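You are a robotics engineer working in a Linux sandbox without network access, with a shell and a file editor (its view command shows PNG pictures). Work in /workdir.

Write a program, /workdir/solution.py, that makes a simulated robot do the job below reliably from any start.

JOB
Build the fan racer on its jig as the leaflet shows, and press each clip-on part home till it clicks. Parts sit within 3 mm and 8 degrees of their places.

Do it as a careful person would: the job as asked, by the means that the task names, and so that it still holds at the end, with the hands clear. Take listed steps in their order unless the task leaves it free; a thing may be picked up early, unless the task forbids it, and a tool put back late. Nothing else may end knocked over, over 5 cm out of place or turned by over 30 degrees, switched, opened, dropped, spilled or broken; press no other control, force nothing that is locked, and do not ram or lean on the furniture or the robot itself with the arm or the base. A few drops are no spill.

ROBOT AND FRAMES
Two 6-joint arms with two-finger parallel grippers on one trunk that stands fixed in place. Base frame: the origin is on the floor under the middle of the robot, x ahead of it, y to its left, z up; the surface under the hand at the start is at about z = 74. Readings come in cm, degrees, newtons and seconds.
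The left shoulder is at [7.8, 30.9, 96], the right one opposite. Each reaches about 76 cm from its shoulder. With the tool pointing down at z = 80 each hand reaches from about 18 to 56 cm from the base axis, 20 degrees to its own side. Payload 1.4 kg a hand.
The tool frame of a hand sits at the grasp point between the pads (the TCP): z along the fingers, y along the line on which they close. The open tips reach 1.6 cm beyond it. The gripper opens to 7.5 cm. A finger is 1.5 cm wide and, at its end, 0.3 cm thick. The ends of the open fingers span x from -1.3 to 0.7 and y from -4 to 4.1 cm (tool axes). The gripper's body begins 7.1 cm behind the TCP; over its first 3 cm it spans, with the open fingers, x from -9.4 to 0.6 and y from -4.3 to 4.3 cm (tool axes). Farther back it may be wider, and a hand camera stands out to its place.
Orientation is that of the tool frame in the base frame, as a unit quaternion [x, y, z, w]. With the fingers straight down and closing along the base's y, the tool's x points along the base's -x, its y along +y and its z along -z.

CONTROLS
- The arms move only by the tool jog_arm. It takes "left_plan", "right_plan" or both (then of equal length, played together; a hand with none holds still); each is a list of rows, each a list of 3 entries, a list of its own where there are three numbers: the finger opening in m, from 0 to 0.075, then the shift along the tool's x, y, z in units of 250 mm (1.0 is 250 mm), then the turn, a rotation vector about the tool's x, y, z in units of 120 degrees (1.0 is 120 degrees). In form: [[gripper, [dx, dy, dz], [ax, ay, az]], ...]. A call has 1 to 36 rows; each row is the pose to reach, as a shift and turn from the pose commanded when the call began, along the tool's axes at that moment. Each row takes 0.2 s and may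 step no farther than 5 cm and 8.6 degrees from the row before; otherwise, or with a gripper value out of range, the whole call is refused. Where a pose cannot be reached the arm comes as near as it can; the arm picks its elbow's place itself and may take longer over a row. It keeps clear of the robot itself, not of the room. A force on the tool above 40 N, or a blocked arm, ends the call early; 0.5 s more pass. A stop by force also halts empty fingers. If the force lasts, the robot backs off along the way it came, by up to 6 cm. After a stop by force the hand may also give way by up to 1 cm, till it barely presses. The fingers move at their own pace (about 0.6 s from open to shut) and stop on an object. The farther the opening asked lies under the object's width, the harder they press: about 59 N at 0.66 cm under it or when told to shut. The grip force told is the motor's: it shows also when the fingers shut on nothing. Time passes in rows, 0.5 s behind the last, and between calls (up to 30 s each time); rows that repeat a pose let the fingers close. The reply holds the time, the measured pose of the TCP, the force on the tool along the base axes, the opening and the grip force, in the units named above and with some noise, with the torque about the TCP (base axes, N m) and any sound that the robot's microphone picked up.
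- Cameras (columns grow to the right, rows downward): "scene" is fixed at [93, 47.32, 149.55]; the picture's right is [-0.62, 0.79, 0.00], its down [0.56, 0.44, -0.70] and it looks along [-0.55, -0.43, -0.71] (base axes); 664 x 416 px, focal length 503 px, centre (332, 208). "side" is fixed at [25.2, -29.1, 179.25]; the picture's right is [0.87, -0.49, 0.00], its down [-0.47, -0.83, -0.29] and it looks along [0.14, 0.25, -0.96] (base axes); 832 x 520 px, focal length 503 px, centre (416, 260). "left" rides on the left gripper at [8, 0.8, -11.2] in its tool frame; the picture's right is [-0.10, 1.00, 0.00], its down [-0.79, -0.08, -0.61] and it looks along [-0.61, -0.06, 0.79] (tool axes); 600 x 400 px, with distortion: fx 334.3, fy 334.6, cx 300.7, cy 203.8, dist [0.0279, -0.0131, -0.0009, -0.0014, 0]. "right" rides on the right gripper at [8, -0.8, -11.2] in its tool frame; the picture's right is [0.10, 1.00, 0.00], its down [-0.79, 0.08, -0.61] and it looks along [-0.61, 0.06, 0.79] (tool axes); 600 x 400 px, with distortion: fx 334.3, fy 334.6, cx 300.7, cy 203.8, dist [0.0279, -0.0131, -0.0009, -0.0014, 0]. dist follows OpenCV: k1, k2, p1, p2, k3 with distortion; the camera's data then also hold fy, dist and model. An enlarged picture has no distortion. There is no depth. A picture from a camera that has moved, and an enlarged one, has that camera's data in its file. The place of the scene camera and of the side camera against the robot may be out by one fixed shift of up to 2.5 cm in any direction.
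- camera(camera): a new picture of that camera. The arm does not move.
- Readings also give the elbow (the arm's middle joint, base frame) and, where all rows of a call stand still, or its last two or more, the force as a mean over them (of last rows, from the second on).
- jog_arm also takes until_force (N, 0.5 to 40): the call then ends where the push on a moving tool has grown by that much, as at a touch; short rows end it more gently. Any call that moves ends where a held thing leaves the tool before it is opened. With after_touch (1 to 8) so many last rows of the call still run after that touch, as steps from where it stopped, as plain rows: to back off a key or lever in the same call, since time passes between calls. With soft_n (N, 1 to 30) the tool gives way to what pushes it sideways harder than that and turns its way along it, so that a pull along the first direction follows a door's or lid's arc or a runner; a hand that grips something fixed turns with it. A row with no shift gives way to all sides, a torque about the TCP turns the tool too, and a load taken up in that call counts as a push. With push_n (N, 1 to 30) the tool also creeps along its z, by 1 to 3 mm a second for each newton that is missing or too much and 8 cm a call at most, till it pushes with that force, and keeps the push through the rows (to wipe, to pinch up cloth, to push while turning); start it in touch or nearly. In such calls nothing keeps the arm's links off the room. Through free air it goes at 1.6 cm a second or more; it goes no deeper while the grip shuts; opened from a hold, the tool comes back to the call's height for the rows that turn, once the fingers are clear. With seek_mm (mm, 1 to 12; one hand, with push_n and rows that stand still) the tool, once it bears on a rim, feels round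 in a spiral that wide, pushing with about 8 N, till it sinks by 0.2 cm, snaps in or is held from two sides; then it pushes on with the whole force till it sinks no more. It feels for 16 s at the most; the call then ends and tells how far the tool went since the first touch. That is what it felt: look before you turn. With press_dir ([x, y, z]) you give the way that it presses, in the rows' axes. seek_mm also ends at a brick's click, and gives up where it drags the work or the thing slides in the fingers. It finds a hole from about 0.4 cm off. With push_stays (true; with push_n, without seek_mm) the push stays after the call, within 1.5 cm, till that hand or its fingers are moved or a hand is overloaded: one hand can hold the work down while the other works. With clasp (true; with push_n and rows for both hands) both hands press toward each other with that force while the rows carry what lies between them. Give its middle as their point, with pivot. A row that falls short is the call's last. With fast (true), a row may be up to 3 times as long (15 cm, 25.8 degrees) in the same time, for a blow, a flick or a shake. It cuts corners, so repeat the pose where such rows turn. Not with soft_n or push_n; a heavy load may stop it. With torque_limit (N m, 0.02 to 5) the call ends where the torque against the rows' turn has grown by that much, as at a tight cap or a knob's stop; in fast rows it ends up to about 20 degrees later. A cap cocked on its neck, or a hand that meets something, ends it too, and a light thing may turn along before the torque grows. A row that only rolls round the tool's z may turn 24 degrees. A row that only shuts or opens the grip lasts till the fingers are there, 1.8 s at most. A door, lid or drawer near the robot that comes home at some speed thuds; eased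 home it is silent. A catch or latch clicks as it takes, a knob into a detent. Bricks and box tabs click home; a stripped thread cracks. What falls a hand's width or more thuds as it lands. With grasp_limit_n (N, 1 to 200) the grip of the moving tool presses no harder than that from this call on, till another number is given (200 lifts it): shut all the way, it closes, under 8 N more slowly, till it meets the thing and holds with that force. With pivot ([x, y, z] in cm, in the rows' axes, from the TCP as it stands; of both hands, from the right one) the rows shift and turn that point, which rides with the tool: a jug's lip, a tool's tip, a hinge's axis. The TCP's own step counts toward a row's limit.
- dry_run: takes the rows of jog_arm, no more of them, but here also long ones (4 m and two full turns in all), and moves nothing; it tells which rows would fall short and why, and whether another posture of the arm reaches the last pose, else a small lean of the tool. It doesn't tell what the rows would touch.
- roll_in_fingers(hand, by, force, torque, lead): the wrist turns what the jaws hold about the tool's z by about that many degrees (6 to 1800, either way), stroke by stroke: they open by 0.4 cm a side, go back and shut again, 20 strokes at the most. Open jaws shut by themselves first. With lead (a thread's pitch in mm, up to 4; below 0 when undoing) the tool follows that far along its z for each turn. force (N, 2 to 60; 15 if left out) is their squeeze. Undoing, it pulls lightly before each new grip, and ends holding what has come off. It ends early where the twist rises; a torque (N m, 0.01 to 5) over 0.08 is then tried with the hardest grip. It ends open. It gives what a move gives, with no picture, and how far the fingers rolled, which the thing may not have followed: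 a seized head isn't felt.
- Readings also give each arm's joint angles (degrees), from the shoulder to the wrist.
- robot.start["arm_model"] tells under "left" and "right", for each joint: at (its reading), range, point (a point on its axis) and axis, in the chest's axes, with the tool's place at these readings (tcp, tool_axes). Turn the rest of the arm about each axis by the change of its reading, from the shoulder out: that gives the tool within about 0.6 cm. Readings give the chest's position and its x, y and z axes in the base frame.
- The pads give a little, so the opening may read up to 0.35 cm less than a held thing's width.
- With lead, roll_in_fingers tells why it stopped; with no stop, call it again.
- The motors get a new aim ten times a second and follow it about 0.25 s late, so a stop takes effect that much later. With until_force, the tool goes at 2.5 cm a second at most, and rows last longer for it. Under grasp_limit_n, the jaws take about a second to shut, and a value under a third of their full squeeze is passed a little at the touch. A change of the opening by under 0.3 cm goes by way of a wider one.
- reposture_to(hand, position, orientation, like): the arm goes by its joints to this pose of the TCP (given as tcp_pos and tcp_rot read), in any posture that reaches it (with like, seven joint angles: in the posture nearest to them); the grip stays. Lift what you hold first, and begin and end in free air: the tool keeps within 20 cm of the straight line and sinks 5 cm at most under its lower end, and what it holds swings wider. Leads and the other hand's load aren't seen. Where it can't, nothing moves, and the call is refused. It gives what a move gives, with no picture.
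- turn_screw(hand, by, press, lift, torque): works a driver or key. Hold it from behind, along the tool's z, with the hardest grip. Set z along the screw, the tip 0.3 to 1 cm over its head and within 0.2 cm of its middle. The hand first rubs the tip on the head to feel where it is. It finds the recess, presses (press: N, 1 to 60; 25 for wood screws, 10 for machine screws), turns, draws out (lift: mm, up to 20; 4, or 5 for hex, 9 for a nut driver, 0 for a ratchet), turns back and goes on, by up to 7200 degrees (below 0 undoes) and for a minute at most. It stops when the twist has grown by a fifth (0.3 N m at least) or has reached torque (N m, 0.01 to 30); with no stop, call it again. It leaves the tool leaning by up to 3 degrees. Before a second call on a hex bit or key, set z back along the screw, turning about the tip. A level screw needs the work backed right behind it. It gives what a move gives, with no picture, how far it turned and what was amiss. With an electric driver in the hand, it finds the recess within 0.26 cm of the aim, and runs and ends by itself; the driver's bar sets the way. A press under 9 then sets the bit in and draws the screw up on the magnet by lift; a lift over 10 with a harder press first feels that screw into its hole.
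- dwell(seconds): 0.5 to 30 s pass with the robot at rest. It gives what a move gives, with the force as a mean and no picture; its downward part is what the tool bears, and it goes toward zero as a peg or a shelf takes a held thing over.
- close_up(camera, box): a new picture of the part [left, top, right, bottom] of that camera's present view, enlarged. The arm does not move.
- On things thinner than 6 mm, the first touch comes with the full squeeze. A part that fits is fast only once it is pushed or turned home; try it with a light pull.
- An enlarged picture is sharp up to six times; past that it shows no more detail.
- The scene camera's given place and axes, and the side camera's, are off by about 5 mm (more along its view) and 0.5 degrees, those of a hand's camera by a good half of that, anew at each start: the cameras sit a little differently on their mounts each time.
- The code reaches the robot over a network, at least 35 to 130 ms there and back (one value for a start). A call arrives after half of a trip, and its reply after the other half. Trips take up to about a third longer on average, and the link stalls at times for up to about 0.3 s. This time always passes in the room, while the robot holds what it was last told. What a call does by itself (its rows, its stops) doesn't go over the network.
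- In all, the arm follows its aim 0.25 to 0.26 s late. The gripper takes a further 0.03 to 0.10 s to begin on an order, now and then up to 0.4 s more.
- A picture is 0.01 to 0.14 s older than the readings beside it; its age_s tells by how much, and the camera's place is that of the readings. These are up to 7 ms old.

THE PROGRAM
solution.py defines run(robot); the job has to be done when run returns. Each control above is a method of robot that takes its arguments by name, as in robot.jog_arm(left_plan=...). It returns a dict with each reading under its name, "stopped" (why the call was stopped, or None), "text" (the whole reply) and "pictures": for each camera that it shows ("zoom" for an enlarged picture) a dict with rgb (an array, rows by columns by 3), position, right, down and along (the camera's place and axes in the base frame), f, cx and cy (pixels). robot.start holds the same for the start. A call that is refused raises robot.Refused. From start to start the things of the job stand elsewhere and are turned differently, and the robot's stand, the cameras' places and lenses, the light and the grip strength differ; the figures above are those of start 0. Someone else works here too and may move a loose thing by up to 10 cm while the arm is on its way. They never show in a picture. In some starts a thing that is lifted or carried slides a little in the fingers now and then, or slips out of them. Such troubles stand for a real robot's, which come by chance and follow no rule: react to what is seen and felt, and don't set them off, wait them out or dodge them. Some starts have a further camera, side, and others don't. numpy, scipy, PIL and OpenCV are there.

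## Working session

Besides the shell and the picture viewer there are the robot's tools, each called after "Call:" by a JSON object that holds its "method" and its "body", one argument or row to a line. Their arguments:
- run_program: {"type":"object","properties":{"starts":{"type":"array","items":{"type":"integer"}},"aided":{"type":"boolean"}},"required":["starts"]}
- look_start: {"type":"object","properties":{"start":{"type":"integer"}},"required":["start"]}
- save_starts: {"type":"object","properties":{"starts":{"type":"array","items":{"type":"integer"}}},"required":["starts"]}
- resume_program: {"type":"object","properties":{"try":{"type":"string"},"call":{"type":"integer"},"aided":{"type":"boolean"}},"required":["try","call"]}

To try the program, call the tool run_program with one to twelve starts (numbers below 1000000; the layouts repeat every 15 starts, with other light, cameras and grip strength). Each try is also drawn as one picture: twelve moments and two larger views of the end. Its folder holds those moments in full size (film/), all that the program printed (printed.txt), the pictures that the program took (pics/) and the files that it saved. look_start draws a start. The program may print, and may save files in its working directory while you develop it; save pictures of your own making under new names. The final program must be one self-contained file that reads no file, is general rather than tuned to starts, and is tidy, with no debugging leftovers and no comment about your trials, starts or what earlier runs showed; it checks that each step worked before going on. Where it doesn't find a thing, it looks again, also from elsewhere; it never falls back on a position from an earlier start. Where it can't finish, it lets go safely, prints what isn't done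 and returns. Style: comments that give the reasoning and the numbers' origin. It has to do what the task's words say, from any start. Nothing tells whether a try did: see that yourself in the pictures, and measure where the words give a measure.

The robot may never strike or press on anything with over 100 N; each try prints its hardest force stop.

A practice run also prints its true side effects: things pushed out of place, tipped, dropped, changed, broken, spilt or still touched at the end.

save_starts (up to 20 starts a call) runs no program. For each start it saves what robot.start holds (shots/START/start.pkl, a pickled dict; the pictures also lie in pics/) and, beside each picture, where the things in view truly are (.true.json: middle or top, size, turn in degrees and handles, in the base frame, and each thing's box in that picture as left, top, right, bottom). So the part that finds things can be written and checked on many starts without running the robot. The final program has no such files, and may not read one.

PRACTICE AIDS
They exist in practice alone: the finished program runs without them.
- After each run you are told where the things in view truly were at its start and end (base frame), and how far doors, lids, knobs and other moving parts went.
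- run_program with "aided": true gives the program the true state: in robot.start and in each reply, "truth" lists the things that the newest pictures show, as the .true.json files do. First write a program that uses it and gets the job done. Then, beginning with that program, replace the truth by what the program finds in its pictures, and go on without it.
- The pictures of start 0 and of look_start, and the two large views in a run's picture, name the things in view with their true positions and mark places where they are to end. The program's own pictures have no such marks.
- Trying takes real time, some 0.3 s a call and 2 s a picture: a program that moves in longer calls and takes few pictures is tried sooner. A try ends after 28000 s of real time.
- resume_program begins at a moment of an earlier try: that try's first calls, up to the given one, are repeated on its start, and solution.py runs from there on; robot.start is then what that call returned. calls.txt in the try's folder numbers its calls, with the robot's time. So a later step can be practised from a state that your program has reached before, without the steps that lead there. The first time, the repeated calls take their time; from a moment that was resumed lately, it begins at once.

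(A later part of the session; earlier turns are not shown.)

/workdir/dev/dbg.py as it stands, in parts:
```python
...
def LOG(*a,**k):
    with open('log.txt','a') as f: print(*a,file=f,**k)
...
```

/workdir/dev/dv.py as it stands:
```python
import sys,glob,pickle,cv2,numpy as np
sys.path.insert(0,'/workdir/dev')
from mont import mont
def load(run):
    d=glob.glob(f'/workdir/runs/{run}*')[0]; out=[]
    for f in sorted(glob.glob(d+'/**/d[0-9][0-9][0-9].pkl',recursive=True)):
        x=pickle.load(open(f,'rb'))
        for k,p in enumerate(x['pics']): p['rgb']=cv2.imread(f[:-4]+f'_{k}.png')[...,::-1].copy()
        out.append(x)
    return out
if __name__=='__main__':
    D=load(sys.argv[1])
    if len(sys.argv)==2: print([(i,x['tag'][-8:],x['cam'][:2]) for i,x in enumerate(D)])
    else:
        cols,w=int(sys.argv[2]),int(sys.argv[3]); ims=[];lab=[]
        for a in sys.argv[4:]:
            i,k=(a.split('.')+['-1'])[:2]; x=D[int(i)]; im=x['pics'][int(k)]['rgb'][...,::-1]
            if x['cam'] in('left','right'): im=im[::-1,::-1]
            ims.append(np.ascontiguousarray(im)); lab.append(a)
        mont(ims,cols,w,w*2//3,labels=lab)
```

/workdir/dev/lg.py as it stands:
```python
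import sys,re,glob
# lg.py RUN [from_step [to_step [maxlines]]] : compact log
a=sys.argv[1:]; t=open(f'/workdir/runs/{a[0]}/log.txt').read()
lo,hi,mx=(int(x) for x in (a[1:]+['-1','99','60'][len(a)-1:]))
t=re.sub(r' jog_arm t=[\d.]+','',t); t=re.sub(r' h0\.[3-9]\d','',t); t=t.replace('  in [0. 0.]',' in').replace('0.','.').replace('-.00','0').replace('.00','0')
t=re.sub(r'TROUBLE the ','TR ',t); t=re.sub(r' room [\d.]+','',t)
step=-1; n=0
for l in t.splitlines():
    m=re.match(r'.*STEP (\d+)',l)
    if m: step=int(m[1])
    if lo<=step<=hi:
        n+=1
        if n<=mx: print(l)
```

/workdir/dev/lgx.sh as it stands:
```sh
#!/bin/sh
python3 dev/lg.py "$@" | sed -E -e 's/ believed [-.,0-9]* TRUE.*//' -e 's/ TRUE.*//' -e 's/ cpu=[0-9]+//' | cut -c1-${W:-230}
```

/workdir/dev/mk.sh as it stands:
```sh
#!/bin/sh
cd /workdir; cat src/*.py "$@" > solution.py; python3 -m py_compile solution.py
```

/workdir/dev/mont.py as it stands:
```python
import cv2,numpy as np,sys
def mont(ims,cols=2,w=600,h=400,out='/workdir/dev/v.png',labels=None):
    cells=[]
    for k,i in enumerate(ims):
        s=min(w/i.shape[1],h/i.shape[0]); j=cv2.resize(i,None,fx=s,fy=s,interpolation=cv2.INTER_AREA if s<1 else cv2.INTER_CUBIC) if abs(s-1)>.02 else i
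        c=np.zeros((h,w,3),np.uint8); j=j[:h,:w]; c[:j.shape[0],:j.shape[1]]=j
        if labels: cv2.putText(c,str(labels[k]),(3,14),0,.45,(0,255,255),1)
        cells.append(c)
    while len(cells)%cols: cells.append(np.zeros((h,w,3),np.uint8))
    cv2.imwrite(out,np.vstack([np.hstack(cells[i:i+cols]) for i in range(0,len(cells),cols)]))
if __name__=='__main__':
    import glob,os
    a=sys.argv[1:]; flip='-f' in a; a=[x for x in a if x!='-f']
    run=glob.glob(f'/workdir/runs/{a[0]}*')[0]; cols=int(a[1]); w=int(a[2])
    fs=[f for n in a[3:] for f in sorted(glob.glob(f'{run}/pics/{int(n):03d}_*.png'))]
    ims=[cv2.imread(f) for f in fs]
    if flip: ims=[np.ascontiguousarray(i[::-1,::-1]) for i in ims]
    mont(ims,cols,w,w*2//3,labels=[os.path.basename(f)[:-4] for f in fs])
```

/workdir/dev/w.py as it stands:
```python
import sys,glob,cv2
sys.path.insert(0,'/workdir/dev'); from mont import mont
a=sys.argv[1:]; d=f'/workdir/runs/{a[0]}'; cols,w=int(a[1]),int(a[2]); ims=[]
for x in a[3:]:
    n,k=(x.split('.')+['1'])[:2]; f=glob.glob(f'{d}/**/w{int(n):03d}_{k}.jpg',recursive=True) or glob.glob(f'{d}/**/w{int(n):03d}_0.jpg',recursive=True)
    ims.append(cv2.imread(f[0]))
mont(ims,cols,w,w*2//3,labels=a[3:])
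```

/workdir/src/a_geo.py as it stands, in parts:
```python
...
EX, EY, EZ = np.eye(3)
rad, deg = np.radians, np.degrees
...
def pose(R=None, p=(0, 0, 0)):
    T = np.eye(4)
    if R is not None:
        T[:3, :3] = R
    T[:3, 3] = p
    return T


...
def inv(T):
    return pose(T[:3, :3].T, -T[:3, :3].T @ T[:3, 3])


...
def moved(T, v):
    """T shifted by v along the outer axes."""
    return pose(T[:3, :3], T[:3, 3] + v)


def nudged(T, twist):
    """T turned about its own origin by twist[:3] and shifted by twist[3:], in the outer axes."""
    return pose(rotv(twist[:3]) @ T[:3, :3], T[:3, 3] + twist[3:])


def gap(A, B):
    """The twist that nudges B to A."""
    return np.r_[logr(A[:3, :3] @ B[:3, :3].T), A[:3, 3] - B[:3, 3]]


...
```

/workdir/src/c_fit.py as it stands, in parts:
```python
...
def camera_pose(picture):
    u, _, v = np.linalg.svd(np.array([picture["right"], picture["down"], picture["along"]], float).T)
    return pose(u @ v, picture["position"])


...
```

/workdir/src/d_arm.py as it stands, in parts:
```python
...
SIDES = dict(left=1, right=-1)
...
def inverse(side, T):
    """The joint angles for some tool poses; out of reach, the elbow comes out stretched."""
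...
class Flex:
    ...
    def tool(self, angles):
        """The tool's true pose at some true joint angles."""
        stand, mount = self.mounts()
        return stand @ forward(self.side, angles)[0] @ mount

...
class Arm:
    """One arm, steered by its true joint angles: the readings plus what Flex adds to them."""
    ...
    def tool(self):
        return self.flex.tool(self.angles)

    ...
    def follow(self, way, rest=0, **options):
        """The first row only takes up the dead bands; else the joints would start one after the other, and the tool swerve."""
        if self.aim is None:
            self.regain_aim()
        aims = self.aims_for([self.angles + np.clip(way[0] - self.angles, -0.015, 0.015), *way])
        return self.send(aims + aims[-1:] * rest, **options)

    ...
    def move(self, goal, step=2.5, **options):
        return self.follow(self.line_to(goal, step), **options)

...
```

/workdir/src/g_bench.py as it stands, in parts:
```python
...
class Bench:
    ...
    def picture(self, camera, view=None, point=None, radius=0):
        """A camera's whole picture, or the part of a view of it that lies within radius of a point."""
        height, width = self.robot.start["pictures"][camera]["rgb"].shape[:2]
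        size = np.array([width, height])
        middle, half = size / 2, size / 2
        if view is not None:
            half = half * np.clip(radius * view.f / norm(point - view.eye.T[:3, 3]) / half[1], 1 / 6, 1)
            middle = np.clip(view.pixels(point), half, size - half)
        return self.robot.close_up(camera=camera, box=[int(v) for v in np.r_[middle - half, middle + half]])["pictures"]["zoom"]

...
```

```bash
cd /workdir; W=200 dev/lgx.sh 023_start15 3 3 8; W=200 dev/lgx.sh 023_start15 5 6 12;  python3 dev/w.py 023_start15 3 560 54.1 55.1 56.1 57.1 58.1 60.1
```

```text
STEP 3 keeper t=256
 inspect keeper 2 views sup .79 margin .08 at [-11.4   5.2   .7] tilt 0 51
 take right cost 5.3 w 2.79/5.1 weak 1.7 tilt 18 [.72 .01 1] [.49 .10 0] off .14 width 2.72 sup .59 in hand -.1,-.6,-1.0° -.01,.08,.23 54
 in (.25,-.17) <snap> (.13,-.39) <pop> (.04,-.14) (.04,-.10) F0:.47,-.62,-1.03 HOME 60
 open +.66 jump -.91,.35,-.80   (unlocked .13/145 .24/252 doubt 1.0) 61
 end .37 accept .09 2.4 2.3,-.3,.4° -.02,.06,-.07 61
 prod keeper right .1 -.06,.06,-.05 -.09,-.06,-.21 -.06,-.13,-.40 63
 prod keeper right .4 0,.07,-.45 <snap> -.17,.09,-.79 65
STEP 5 jumper t=439
 inspect jumper 2 views sup .35 margin .09 at [-.6  4.   .8] tilt 9 82
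 take right cost 9.6 w 2.60/3.4 weak 3.7 tilt 27 [.81 .42 6] [.69 .44 8] off .02 width 2.46 sup .67 in hand -.5,-3.1,.7° -.02,-.01,-.30 85
 in (-.11,.22) (.02,-.01) <snap> F0:.03,.06,-.19 HOME 89
 open +1.21 jump .05,.06,.06 end .63 accept .12 .6 -.0,-.4,-.4° .11,-.01,-.03 90
STEP 6 strap t=492
 inspect strap 2 views sup .57 margin .46 at [-14.8  17.7   1.1] tilt 0 92
 take left cost 5.1 w 4.82/7.1 weak 1.8 tilt 24 [.58 .05 1] [.59 .04 1] off .04 width 4.78 sup .37 in hand .0,-.0,.2° 0,.02,-.07 95
 in SLID .36 .3,5.8,-.1° .07,-.02,.10 97
 (-.05,.03) F0:-.03,.06,.67 F3:0,.08,.64 F6:.08,.10,.61 miss 98
  in [ .05 -.05] (-.02,.07) F0:0,-.08,.61 F3:.08,-.05,.61 F6:.18,.05,.53 miss 100
  in [.05 .15] (-.10,-.02) (-.02,.01) F0:.03,.01,.54 F3:.07,.02,.54 F6:.12,.07,.46 F10:.24,.21,.36 F15:.53,.29,-.41 miss 103
```

View /workdir/dev/v.png

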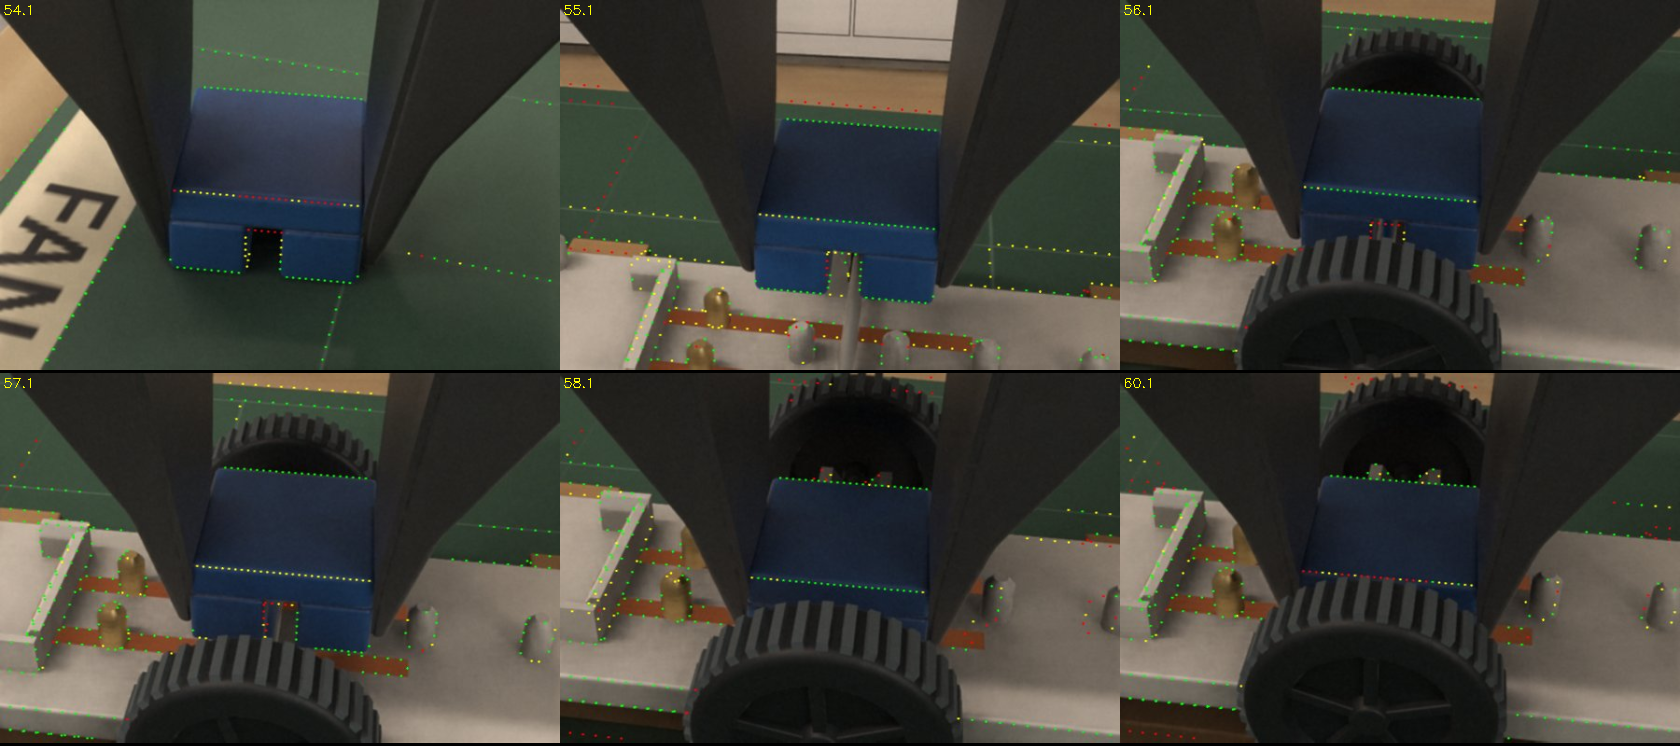

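```bash
cd /workdir; W=200 dev/lgx.sh 023_start15 -1 2 20;  python3 dev/w.py 023_start15 2 800 55.0 57.0 60.0 66.0
```

```text
cal right .54 [ 2.34 -.93  .21] [-.94 -.57  1.66  3.44 -.82 -1.11]
cal left .56 [ 1.42 -1.5   .17] [-1.05 -.19  .29  2.3   2.68  .63]
survey 100: 17 views  missing []
STEP 0 wheels t=106
 inspect wheels 2 views sup .42 margin 10 at [-7.3 37.3  1.4] tilt 10 23
 take left cost 6.2 w 3.72/6.0 weak 2.7 tilt 4 [.54 .14 1] [.51 .27 1] off .06 width 3.67 sup .52 in hand -.5,-.1,1.3° .04,.16,.09 26
 in (-.05,.01) F0:0,.05,-.05 HOME 29
 open +1.21 jump .01,-.01,.04 end .44 accept .17 .8 .7,-.1,-.2° -.03,-.15,-.07 30
STEP 1 wheels t=153
 inspect wheels 2 views sup .42 margin 10 at [-15.1  36.4   1.3] tilt 11 32
 take left cost 6.5 w 3.72/6.0 weak 2.7 tilt 13 [.57 .29 1] [.55 .35 1] off .07 width 3.65 sup .59 in hand -.4,-.5,-.6° .02,.11,.16 35
 in (-.13,.13) (.01,.05) F0:.08,.20,.04 HOME 39
 open +1.21 jump .02,-.02,.09 end .51 accept .17 .9 .9,-.8,.1° .06,.03,-.15 40
STEP 2 keeper t=206
 inspect keeper 2 views sup .69 margin .08 at [-14.5  27.9   .7] tilt 0 42
 take left cost 8.8 w 2.80/5.1 weak 3.4 tilt 6 [.70 .01 0] [.65 .03 0] off .11 width 2.7 sup .77 in hand .8,-.5,.7° .21,.01,.05 45
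 in (-.07,.02) F0:-.02,.02,.13 <snap> F3:.06,.13,.01 HOME 48
 open +.33 jump .01,-.06,-.01 end .51 accept .03 .6 .1,.5,-.3° -.02,.02,.01 49
```

View /workdir/dev/v.png

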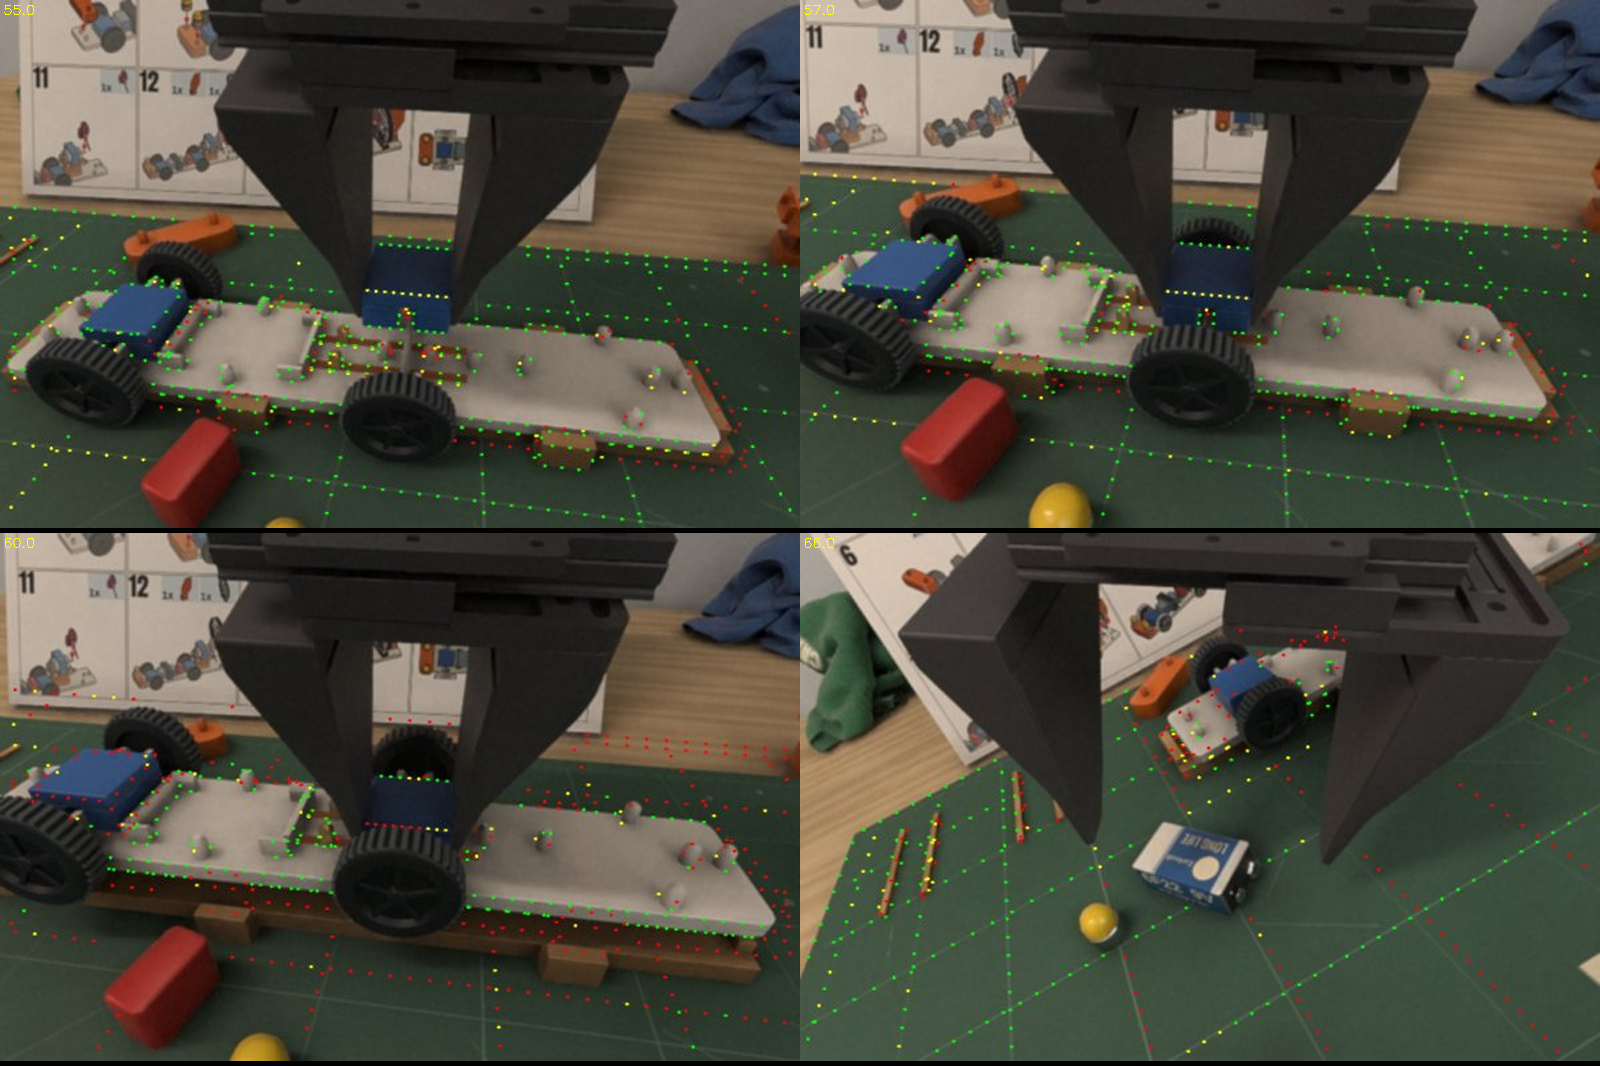

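```bash
cd /workdir; cat > dev/rd.py <<'EOF'
exec(open('/workdir/dev/lib.py').read())
# rd.py RUN side w0 w1 : read tool poses at full views
run,side,a,b=sys.argv[1],sys.argv[2],int(sys.argv[3]),int(sys.argv[4]); s=SIDES[side]
eye=pose(np.array([[-0.10*s,1.0,0],[-0.79,-0.08*s,-0.61],[-0.61,-0.06*s,0.79]]).T,(8,0.8*s,-11.2))
U,_,V=np.linalg.svd(eye[:3,:3]); eye[:3,:3]=U@V
k=0
for f in sorted(glob.glob(f'/workdir/runs/{run}/pics/*_zoom.json'),key=lambda f:int(f.split('/')[-1].split('_')[0])):
    d=json.load(open(f))
    if d['f']<340:
        k+=1
        if a<=k<=b:
            T=camera_pose({k:np.array(v) for k,v in d.items()})@inv(eye); print(k,f.split('/')[-1],T[:3,3],inverse(side,T))
EOF
python3 dev/rd.py 023_start15 right 54 61; awk '$2>280 && $2<330' runs/023_start15/calls.txt | tr '\n' ';' | sed 's/ s / /g; s/jog_arm/J/g; s/close_up/C/g' | cut -c1-900
```

```text
54 218_zoom.json [38.27   6.235 77.514] [ 46.76   49.178  81.996  32.573  16.017 -50.729]
55 223_zoom.json [53.807 -0.462 82.426] [31.597 64.791 40.979 53.215 -7.098 29.737]
56 226_zoom.json [53.834 -0.401 79.83 ] [31.879 65.021 46.563 46.879 -7.978 30.013]
57 231_zoom.json [54.097 -0.616 79.992] [31.242 68.603 38.811 52.739 -6.853 29.642]
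58 241_zoom.json [53.977 -0.251 79.668] [31.765 71.363 33.904 55.826 -7.369 29.807]
59 250_zoom.json [54.28  -0.455 79.569] [31.24  72.272 32.329 56.39  -6.565 29.065]
60 258_zoom.json [54.029 -0.637 79.732] [31.154 71.34  33.756 56.262 -6.265 28.641]
61 263_zoom.json [53.357 -1.244 82.029] [31.083 68.948 33.101 60.495 -6.555 28.345]
186 280.1 J;187 281.8 J;188 281.9 C;189 282.1 C;190 284.1 J;191 288.5 J;192 288.6 C;193 288.8 C;194 290.7 J;195 290.8 C;196 290.9 C;197 292.4 J;198 294.1 J;199 295.7 J;200 295.8 C;201 296.0 C;202 297.4 J;203 299.0 J;204 300.6 J;205 302.3 J;206 303.9 J;207 305.5 J;208 307.1 J;209 307.2 C;210 307.4 C;211 308.8 J;212 310.4 J;213 312.0 J;214 313.6 J;215 315.2 J;216 316.9 J;217 318.5 J;218 318.6 C;219 318.7 C;220 320.1 J;221 321.8 J;222 323.4 J;223 325.0 J;224 326.6 J;225 326.7 C;226 326.9 C;227 328.3 J;228 329.3 J;
```

```bash
cd /workdir; cat > dev/x10.py <<'EOF'

def run(robot):
    arm=Arm(robot,'right')
    def rep(tag):
        j=np.array(arm.reply['right_joint angles'])[[0,1,3,4,5,6]]
        extra=[l for l in arm.reply['text'].splitlines() if not l.startswith(('left','right','time','chest'))]
        LOG(tag,'aim-read',inverse('right',arm.aim)-arm.joints,'read',arm.joints[1:4],'robot',j[1:4],'t',arm.reply['time'],extra[:2] if tag.endswith('go') else '')
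    for elbow in (70,52,46,41,37,33,46,70):
        q=np.array([25,45+(70-elbow)*.5,elbow,0,-5,20.]); q[3]=158-q[1]-q[2]
        arm.follow(list(np.linspace(arm.angles,q,8)[1:]),rest=1); rep(f'{elbow} go')
        T=arm.flex.tool(q)
        for name,G in (('pitch+',nudged(T,np.r_[rad(1.2)*np.array([-.42,.9,0]),0,0,0])),('back',T),('down',moved(T,-.5*EZ)),('out',moved(T,[.2,.1,-.5]))):
            arm.move(G); LOG('   ',name,gap(arm.tool,G)[3:],end=''); rep('')
EOF
dev/mk.sh dev/dbg.py dev/x10.py
```

```text
(no output)
```

Call:
{"method": "run_program", "body": {
  "starts": [8]
}}

```text
start 8: the program ran to its end; ended at 55 s after 41 calls; force stops 0; side effects: none; picture: runs/025_start8/film.png
truly, at the start (base frame, cm): racer wheel set middle [30.9, 32.5, 76.6], turned 95.0 degrees; racer wheel set middle [57.9, 10.5, 77.1], turned 110.0 degrees; racer battery middle [42.5, 9.1, 76.0], turned -21.0 degrees; racer motor middle [55.5, -30.8, 76.6], turned -180.0 degrees; axle keeper middle [39.2, 38.7, 75.4], turned -34.0 degrees; axle keeper middle [32.7, 14.5, 75.9], turned -39.0 degrees; bumper middle [47.3, 38.3, 75.5], turned -90.0 degrees; marker lamp middle [58.5, 17.3, 76.1], turned -177.0 degrees; marker lamp middle [40.1, 26.7, 76.1], turned 170.0 degrees; battery strap middle [35.1, -22.1, 76.3], turned -152.0 degrees; power jumper middle [41.4, -6.6, 76.2], turned 37.0 degrees; motor pylon middle [33.3, -36.0, 77.2], turned 36.0 degrees; motor clamp middle [40.2, -16.7, 76.7], turned 141.0 degrees; pink propeller middle [46.2, -30.0, 76.7], turned -90.0 degrees; fan guard middle [45.0, -22.0, 79.4], turned -90.0 degrees; tail fin middle [32.4, -9.9, 78.9], turned 49.0 degrees
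truly, at the end (base frame, cm): racer wheel set middle [30.9, 32.5, 76.6], turned 95.0 degrees; racer wheel set middle [57.9, 10.5, 77.1], turned 110.0 degrees; racer battery middle [42.5, 9.1, 76.0], turned -21.0 degrees; racer motor middle [55.5, -30.8, 76.6], turned -180.0 degrees; axle keeper middle [39.2, 38.7, 75.4], turned -34.0 degrees; axle keeper middle [32.7, 14.5, 75.9], turned -39.0 degrees; bumper middle [47.3, 38.3, 75.5], turned -90.0 degrees; marker lamp middle [58.5, 17.3, 76.1], turned -177.0 degrees; marker lamp middle [40.1, 26.7, 76.1], turned 170.0 degrees; battery strap middle [35.1, -22.1, 76.3], turned -152.0 degrees; power jumper middle [41.4, -6.6, 76.2], turned 37.0 degrees; motor pylon middle [33.3, -36.0, 77.2], turned 36.0 degrees; motor clamp middle [40.2, -16.7, 76.7], turned 141.0 degrees; pink propeller middle [46.2, -30.0, 76.7], turned -90.0 degrees; fan guard middle [45.0, -22.0, 79.4], turned -90.0 degrees; tail fin middle [32.4, -9.9, 78.9], turned 49.0 degrees
```

```bash
cd /workdir; cut -c1-260 runs/025_start8/log.txt | sed -E 's/ +/ /g'
```

```text
70 go aim-read [-0.33 1.11 -1.61 0.11 -0.56 -0.36] read [44.67 71.06 42.44] robot [44.6 71.1 42.4] t 3.2 []
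 pitch+ [-0.24 0.01 -0.18] aim-read [-0.28 1.17 -1.65 1.07 -0.65 -0.03] read [45.85 68.66 44.76] robot [45.9 68.6 44.8] t 4.2 
 back [-0.2 -0.13 -0.23] aim-read [-0.24 -1.18 0.43 -0.67 -0.24 -0.35] read [45.1 70.25 43.22] robot [45. 70.3 43.1] t 5.4 
 down [-0.18 -0.05 -0.16] aim-read [-0.12 0.76 0.43 -0.57 0.36 0.05] read [45.28 70.95 42.16] robot [45.3 70.9 42.2] t 6.4 
 out [-0.26 -0.13 -0.2 ] aim-read [-0.22 0.77 -0.87 0.14 -0.35 0.31] read [45.85 70.01 42.78] robot [45.7 70.2 42.7] t 7.5 
52 go aim-read [-0.03 0.43 0.06 0.08 -0.1 0.14] read [54.35 51.39 52.37] robot [54.3 51.6 52.3] t 9.9 []
 pitch+ [ 0.03 -0.04 0.08] aim-read [-0.25 0.71 -0.24 0.19 -0.16 0.34] read [55.88 48.1 55.24] robot [55.8 48.2 55.2] t 10.9 
 back [-0.1 -0. -0.21] aim-read [-0.18 -1.61 1.3 -1.09 0.15 0.14] read [54.53 51.38 52.64] robot [54.4 51.5 52.5] t 12.1 
 down [-0.22 -0.07 -0.03] aim-read [ 0.22 -1.15 0.86 -1.16 -0.4 0.32] read [54.15 52.81 51.65] robot [54.2 52.8 51.6] t 13.1 
 out [ 0.24 0.12 -0.01] aim-read [-0.22 0.44 -0.03 -0.2 -0.07 -0.32] read [55.2 51.02 51.35] robot [55.3 50.9 51.4] t 14.2 
46 go aim-read [-0.09 0.63 -0.28 0.27 -0.03 0.08] read [57.15 45.73 55.18] robot [57.2 45.7 55.3] t 16.6 []
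 pitch+ [ 0.07 0.01 -0.01] aim-read [-0.03 0.51 -0.07 0.27 -0.3 -0.07] read [59.44 41.19 58.53] robot [59.4 41.3 58.5] t 17.8 
 back [-0.1 0.05 -0.19] aim-read [ 0.04 -1.51 1.13 -0.89 0.11 -0.36] read [57.43 45.55 55.44] robot [57.4 45.5 55.5] t 19.0 
 down [-0.05 0.01 -0.06] aim-read [-0.19 -1.3 1. -0.81 -0.33 0.11] read [57.21 46.83 54.21] robot [57.1 47.1 54.1] t 20.1 
 out [0.07 0.06 0.24] aim-read [-0.21 0.65 0.21 -0.05 0.34 -0.49] read [58.03 44.69 55.15] robot [57.9 45. 55. ] t 21.1 
41 go aim-read [-0.08 0.52 -0.06 0.07 0.13 -0.41] read [59.76 40.51 57.88] robot [59.5 40.9 57.6] t 23.4 []
 pitch+ [-0.15 -0. -0.05] aim-read [-0.01 1.8 -2.66 1.65 0.18 -0.24] read [61.11 37.83 60.14] robot [61.2 37.7 60.2] t 24.4 
 back [-0.26 -0.11 -0.55] aim-read [-0.02 -1.33 0.08 -0.47 -0.41 0.25] read [59.75 41.6 57.52] robot [59.8 41.5 57.6] t 25.4 
 down [-0.05 -0.02 -0.14] aim-read [ 0.15 -1.14 0.51 -0.37 -0.21 -0.16] read [59.46 42.51 56.19] robot [59.5 42.4 56.2] t 26.6 
 out [0.14 0.04 0.23] aim-read [-0.11 0.54 0.37 0.01 -0.31 0.23] read [60.68 39.43 57.66] robot [60.7 39.3 57.7] t 27.7 
37 go aim-read [-0.08 0.66 -0.64 0.68 0.3 -0.28] read [61.62 37.09 59.27] robot [61.7 36.9 59.3] t 30.1 []
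 pitch+ [ 0.01 0.01 -0.05] aim-read [ 0.09 1.72 -2.56 1.84 -0.43 0.36] read [63.78 32.53 62.56] robot [63.9 32.3 62.8] t 31.2 
 back [-0.24 -0.11 -0.6 ] aim-read [ 0.03 -1.36 0.02 -0.38 -0.04 -0.07] read [61.78 37.66 59.43] robot [61.8 37.6 59.5] t 32.2 
 down [ 0.03 -0.04 -0.07] aim-read [-0.08 -1.48 1.32 -0.85 0.18 -0. ] read [61.68 37.91 58.56] robot [61.4 38.6 58.1] t 33.4 
 out [-0.18 0.01 -0.03] aim-read [ 0.19 1.26 -1.52 0.77 0.08 0.16] read [62.01 37.19 58.96] robot [62. 37.3 58.9] t 34.5 
33 go aim-read [ 0.01 0.28 0.03 0.03 -0.45 -0.11] read [64. 32.42 61.92] robot [63.9 32.6 61.8] t 36.9 []
 pitch+ [ 0.06 -0.06 -0.04] aim-read [ 0.01 0.21 0.5 -0.08 -0.15 -0.3 ] read [68.36 23.28 67.6 ] robot [67.8 24.4 67. ] t 38.0 
 back [-0.16 -0.09 -0.43] aim-read [-0.07 -1.06 -0.23 -0.12 0.5 0.24] read [63.48 33.91 61.17] robot [63.5 33.9 61.2] t 39.2 
 down [-0.06 -0. -0.16] aim-read [-0.11 -1.28 0.76 -0.59 0.33 -0.33] read [63.34 34.75 60.16] robot [63.4 34.7 60.2] t 40.1 
 out [0.13 0.01 0.08] aim-read [ 0.05 0.97 -0.81 0.89 -0.28 0.02] read [64.38 32.32 60.94] robot [64.6 31.8 61.2] t 41.2 
46 go aim-read [ 0.02 -1.57 1.11 -0.74 0.27 0.06] read [57.49 45.57 55.29] robot [57.4 45.8 55.2] t 43.6 []
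 pitch+ [0.2 0.07 0.35] aim-read [-0.05 1.28 -0.86 1.06 -0.33 0.39] read [58.67 41.98 57.74] robot [58.7 41.9 57.8] t 44.6 
 back [-0.06 0.01 -0.26] aim-read [ 0.15 -1.49 0.93 -0.65 0.29 -0.46] read [57.41 45.75 55.2 ] robot [57.5 45.6 55.2] t 46.0 
 down [ 0.02 -0. -0.03] aim-read [ 0.02 -1.32 1.08 -0.72 -0.37 -0.03] read [57.23 46.75 54.13] robot [57.3 46.6 54.3] t 47.0 
 out [0.02 0.06 0.46] aim-read [ 0.01 0.86 0.3 -0.32 0.25 0.05] read [57.82 44.6 55.42] robot [57.7 44.9 55.2] t 47.9 
70 go aim-read [ 0.02 -0.85 -0.01 0. -0.35 0.07] read [44.77 70.69 42.55] robot [44.8 70.6 42.7] t 50.3 []
 pitch+ [-0.07 -0.02 -0.02] aim-read [-0.08 1.24 -1.45 1.15 0.46 0.35] read [45.79 68.47 44.67] robot [45.8 68.5 44.7] t 51.5 
 back [-0.19 -0.09 -0.36] aim-read [ 0.1 -1.55 0.84 -0.93 -0.03 -0.22] read [45.47 69.84 43.48] robot [45.4 70. 43.4] t 52.5 
 down [-0.14 -0.08 -0. ] aim-read [-0.14 -0.97 0.55 -0.72 0.18 0.14] read [45.15 70.83 42.31] robot [45.1 70.9 42.2] t 53.5 
 out [-0.12 -0.03 -0.05] aim-read [-0.22 0.95 -0.94 0.56 0.32 -0.28] read [45.66 70.08 42.37] robot [45.7 70. 42.5] t 54.6 
```

```bash
cd /workdir; W=200 dev/lgx.sh 023_start20 2 2 5; W=200 dev/lgx.sh 023_start19 5 5 9;  python3 dev/w.py 023_start20 3 500 42.1 43.1 44.1; cp dev/v.png dev/v1.png; python3 dev/w.py 023_start19 3 500 84.1 85.1 86.1; python3 -c "
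import cv2,numpy as np
cv2.imwrite('/workdir/dev/v.png',np.vstack([cv2.imread('/workdir/dev/v1.png'),cv2.imread('/workdir/dev/v.png')]))"
```

```text
STEP 2 keeper t=176
 inspect keeper 2 views sup .78 margin .04 at [-17.6  17.1   .1] tilt 28 42
 take left cost 9.5 w 2.80/5.1 weak 3.4 tilt 28 [.77 .05 1] [.72 .07 2] <thud, thud> off .07 width 1.97 TR fingers didn't shut on the keeper as they should 44
   LOST battery [-2.39 14.99  .84]
 inspect keeper 2 views None 46
STEP 5 jumper t=385
 inspect jumper 2 views sup .48 margin .08 at [-1.  -39.7  -.5] tilt 89 77
 take right cost 18.3 w 2.60/4.9 weak 1.9 tilt 23 [.75 .05 1] [.75 .04 2] off .03 width 2.53 sup .30 in hand .5,-1.0,.1° -.09,.07,.03 80
 open +1.21 jump .03,-.02,-.03 set down at [-7. -4.  1.] tilt 90 sup .74 -.0,.0,.0° -.20,-.10,.04 82
 inspect jumper 2 views sup .65 margin .04 at [-7.7 -3.3  .7] tilt 89 84
 take right cost 12.6 w 2.60/4.9 weak 3.7 tilt 41 [.81 .04 1] [.75 .04 1] off .23 width 1.79 TR fingers didn't shut on the jumper as they should 86
 inspect jumper 2 views sup .61 margin .21 at [-6.6 -4.8  .7] tilt 89 88
 take left cost 14.3 w 2.60/4.9 weak 2.4 tilt 35 [.68 .02 1] [.55 .05 2] off .10 width 2.5 sup .48 in hand .3,-.3,-.3° -.17,-.01,.05 91
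 open +1.21 jump -.02,.12,0 set down at [-11.  15.   .] tilt 13 sup .71 6.6,-11.4,1.1° -.04,.10,-.05 93
```

View /workdir/dev/v.png

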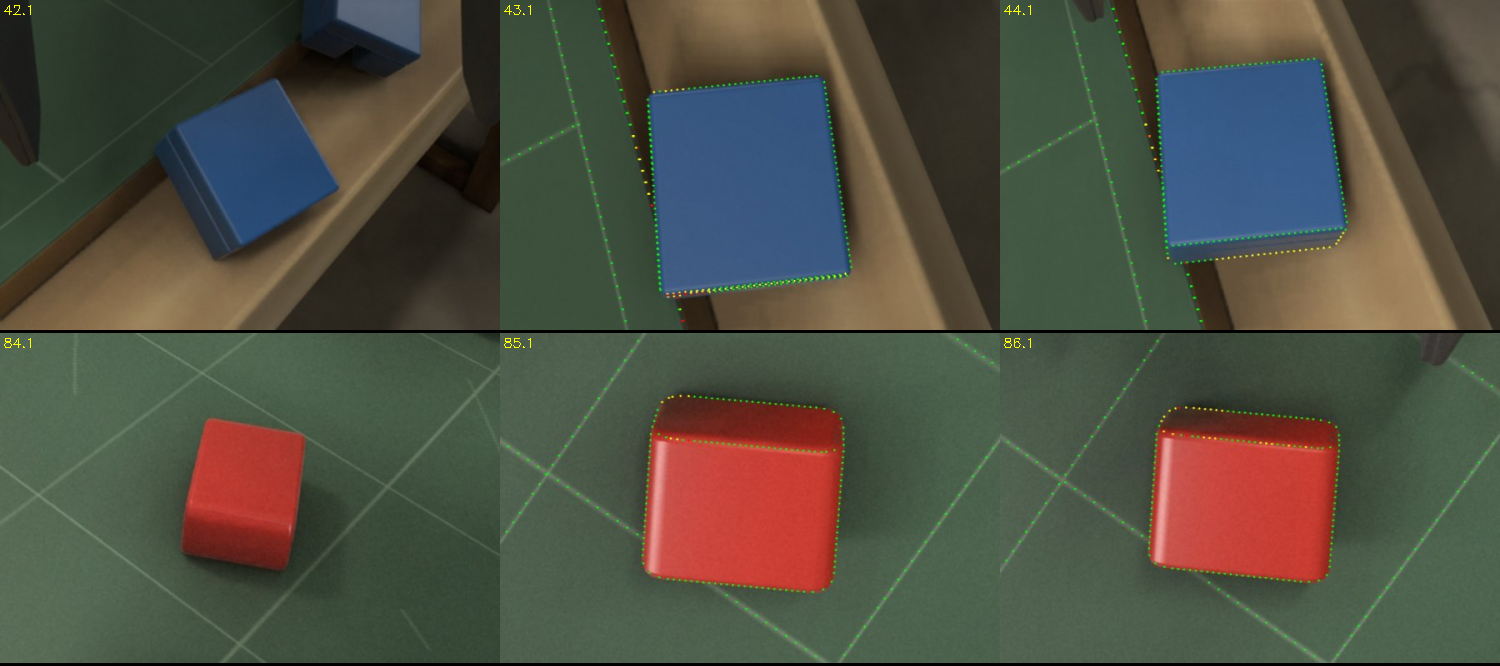

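```bash
cd /workdir; W=170 dev/lgx.sh 023_start15 6 6 60 | tail -n +11 | head -30;  python3 dev/w.py 023_start15 3 560 95.1 96.1 97.1 98.1 108.1 115.1
```

```text
  in [-.05 -.25] (-.23,-.10) (-.26,-.10) (-.35,-.14) (-.29,0) F0:-.39,-.31,1.59 F3:-.44,-.26,1.69 F6:-.36,-.12,1.59 miss 115
 open +1.21 jump -.02,.09,-.01 set down at [-1.  16.   .] tilt 0 sup .44 -.0,.0,-.1° 0,.35,.02 117
 take left cost 5.2 w 4.82/7.1 weak 1.8 tilt 24 [.52 .02 0] [.55 .02 0] off .10 width 4.78 sup .42 in hand .6,.9,-.0° .08,0,.14 120
 in SLID .40 .2,7.6,-.1° .09,-.01,.18 123
 (.37,0) (0,.01) F0:-.11,.11,.51 F3:-.11,.17,.50 F6:-.03,.18,.41 F10:.03,.22,.38 F15:.12,.27,.30 F20:.17,.34,.21 miss 124
  in [ .05 -.05] (.05,.06) F0:.12,-.05,.37 F3:.14,-.07,.38 F6:.21,-.06,.30 F10:.29,.09,.24 F15:.70,.20,-.52 miss 126
  in [-.15 -.1 ] (-.17,-.06) (.07,.22) (-.07,-.02) F0:-.25,-.03,.52 F3:-.23,-.01,.53 F6:-.17,.01,.46 F10:-.08,.16,.35 F15:-.02,.18,.28 F20:.13,.33,.10 miss 130
  in [.1  .15] (-.04,-.04) F0:.08,.17,.49 F3:.14,.17,.50 F6:.15,.18,.46 F10:.28,.28,.34 F15:.59,.20,-.34 F20:.84,.20,-.58 miss 132
  in [ .05 -.2 ] (.13,.18) (-.20,.05) (.05,.05) F0:.07,-.12,.53 F3:.17,-.05,.47 F6:.18,-.09,.42 F10:.22,-.04,.38 F15:.32,.06,.27 F20:.82,.26,-.49 miss 136
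  in [-.15  .2 ] (.03,-.02) F0:-.08,.12,.55 F3:-.04,.16,.52 F6:.05,.18,.42 F10:.10,.24,.38 F15:.19,.35,.29 F20:.25,.36,.21 miss 138
  in [.3 . ] (-.06,-.14) (.02,0) F0:.29,-.01,.05 F3:.32,.04,-.10 F6:.42,.07,-.21 F10:.51,.18,-.30 F15:.67,.17,-.40 miss 141
 open +1.21 jump 0,0,0 set down at [-1.  16.   .] tilt 0 sup .41 -.0,.1,-.0° -.08,.49,.02 143
 inspect strap 2 views sup .56 margin .26 at [-1.1  16.5   1.1] tilt 0 145
 take left cost 5.1 w 4.82/7.1 weak 1.8 tilt 24 [.54 .05 0] [.55 .02 0] off .13 width 4.78 sup .40 in hand -.6,-.2,-.4° .10,-.12,.03 148
 in SLID .40 .0,6.5,-.2° .06,0,.24 150
 (.04,-.15) (.02,.03) F0:-.05,-.05,.41 F3:-.05,-.01,.37 F6:.06,.04,.28 F10:.11,.10,.26 F15:.22,.12,.19 F20:.29,.26,.04 miss 152
  in [.05 .05] (-.04,-.02) F0:.01,0,.50 F3:.04,.02,.49 F6:.09,.01,.45 F10:.18,.15,.31 F15:.26,.18,.26 F20:.36,.32,.06 miss 154
  in [-.15  .1 ] (-.08,-.07) (-.02,-.07) F0:-.31,-.07,.48 F3:-.28,-.03,.50 F6:-.23,.02,.40 F10:-.17,.07,.32 F15:-.10,.14,.27 F20:.07,.28,.09 miss 157
  in [ .1  -.15] (0,.05) F0:.22,-.13,.09 F3:.31,-.10,-.26 F6:.42,-.04,-.41 miss 159
  in [.1 .2] (-.06,-.10) (-.03,-.13) (-.02,-.16) (0,-.08) F0:.03,-.03,.54 F3:.05,-.07,.52 F6:.09,.01,.42 F10:.15,.02,.37 F15:.24,.12,.29 <snap> F20:.62,.21,-.66 HOME 164
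 <pop> open +1.21 jump -.06,.12,.03 end .62 accept .07 .5 -.3,.3,.3° -.02,.03,.06 165
 prod strap left .1 <snap> .10,.13,-.42 167
```

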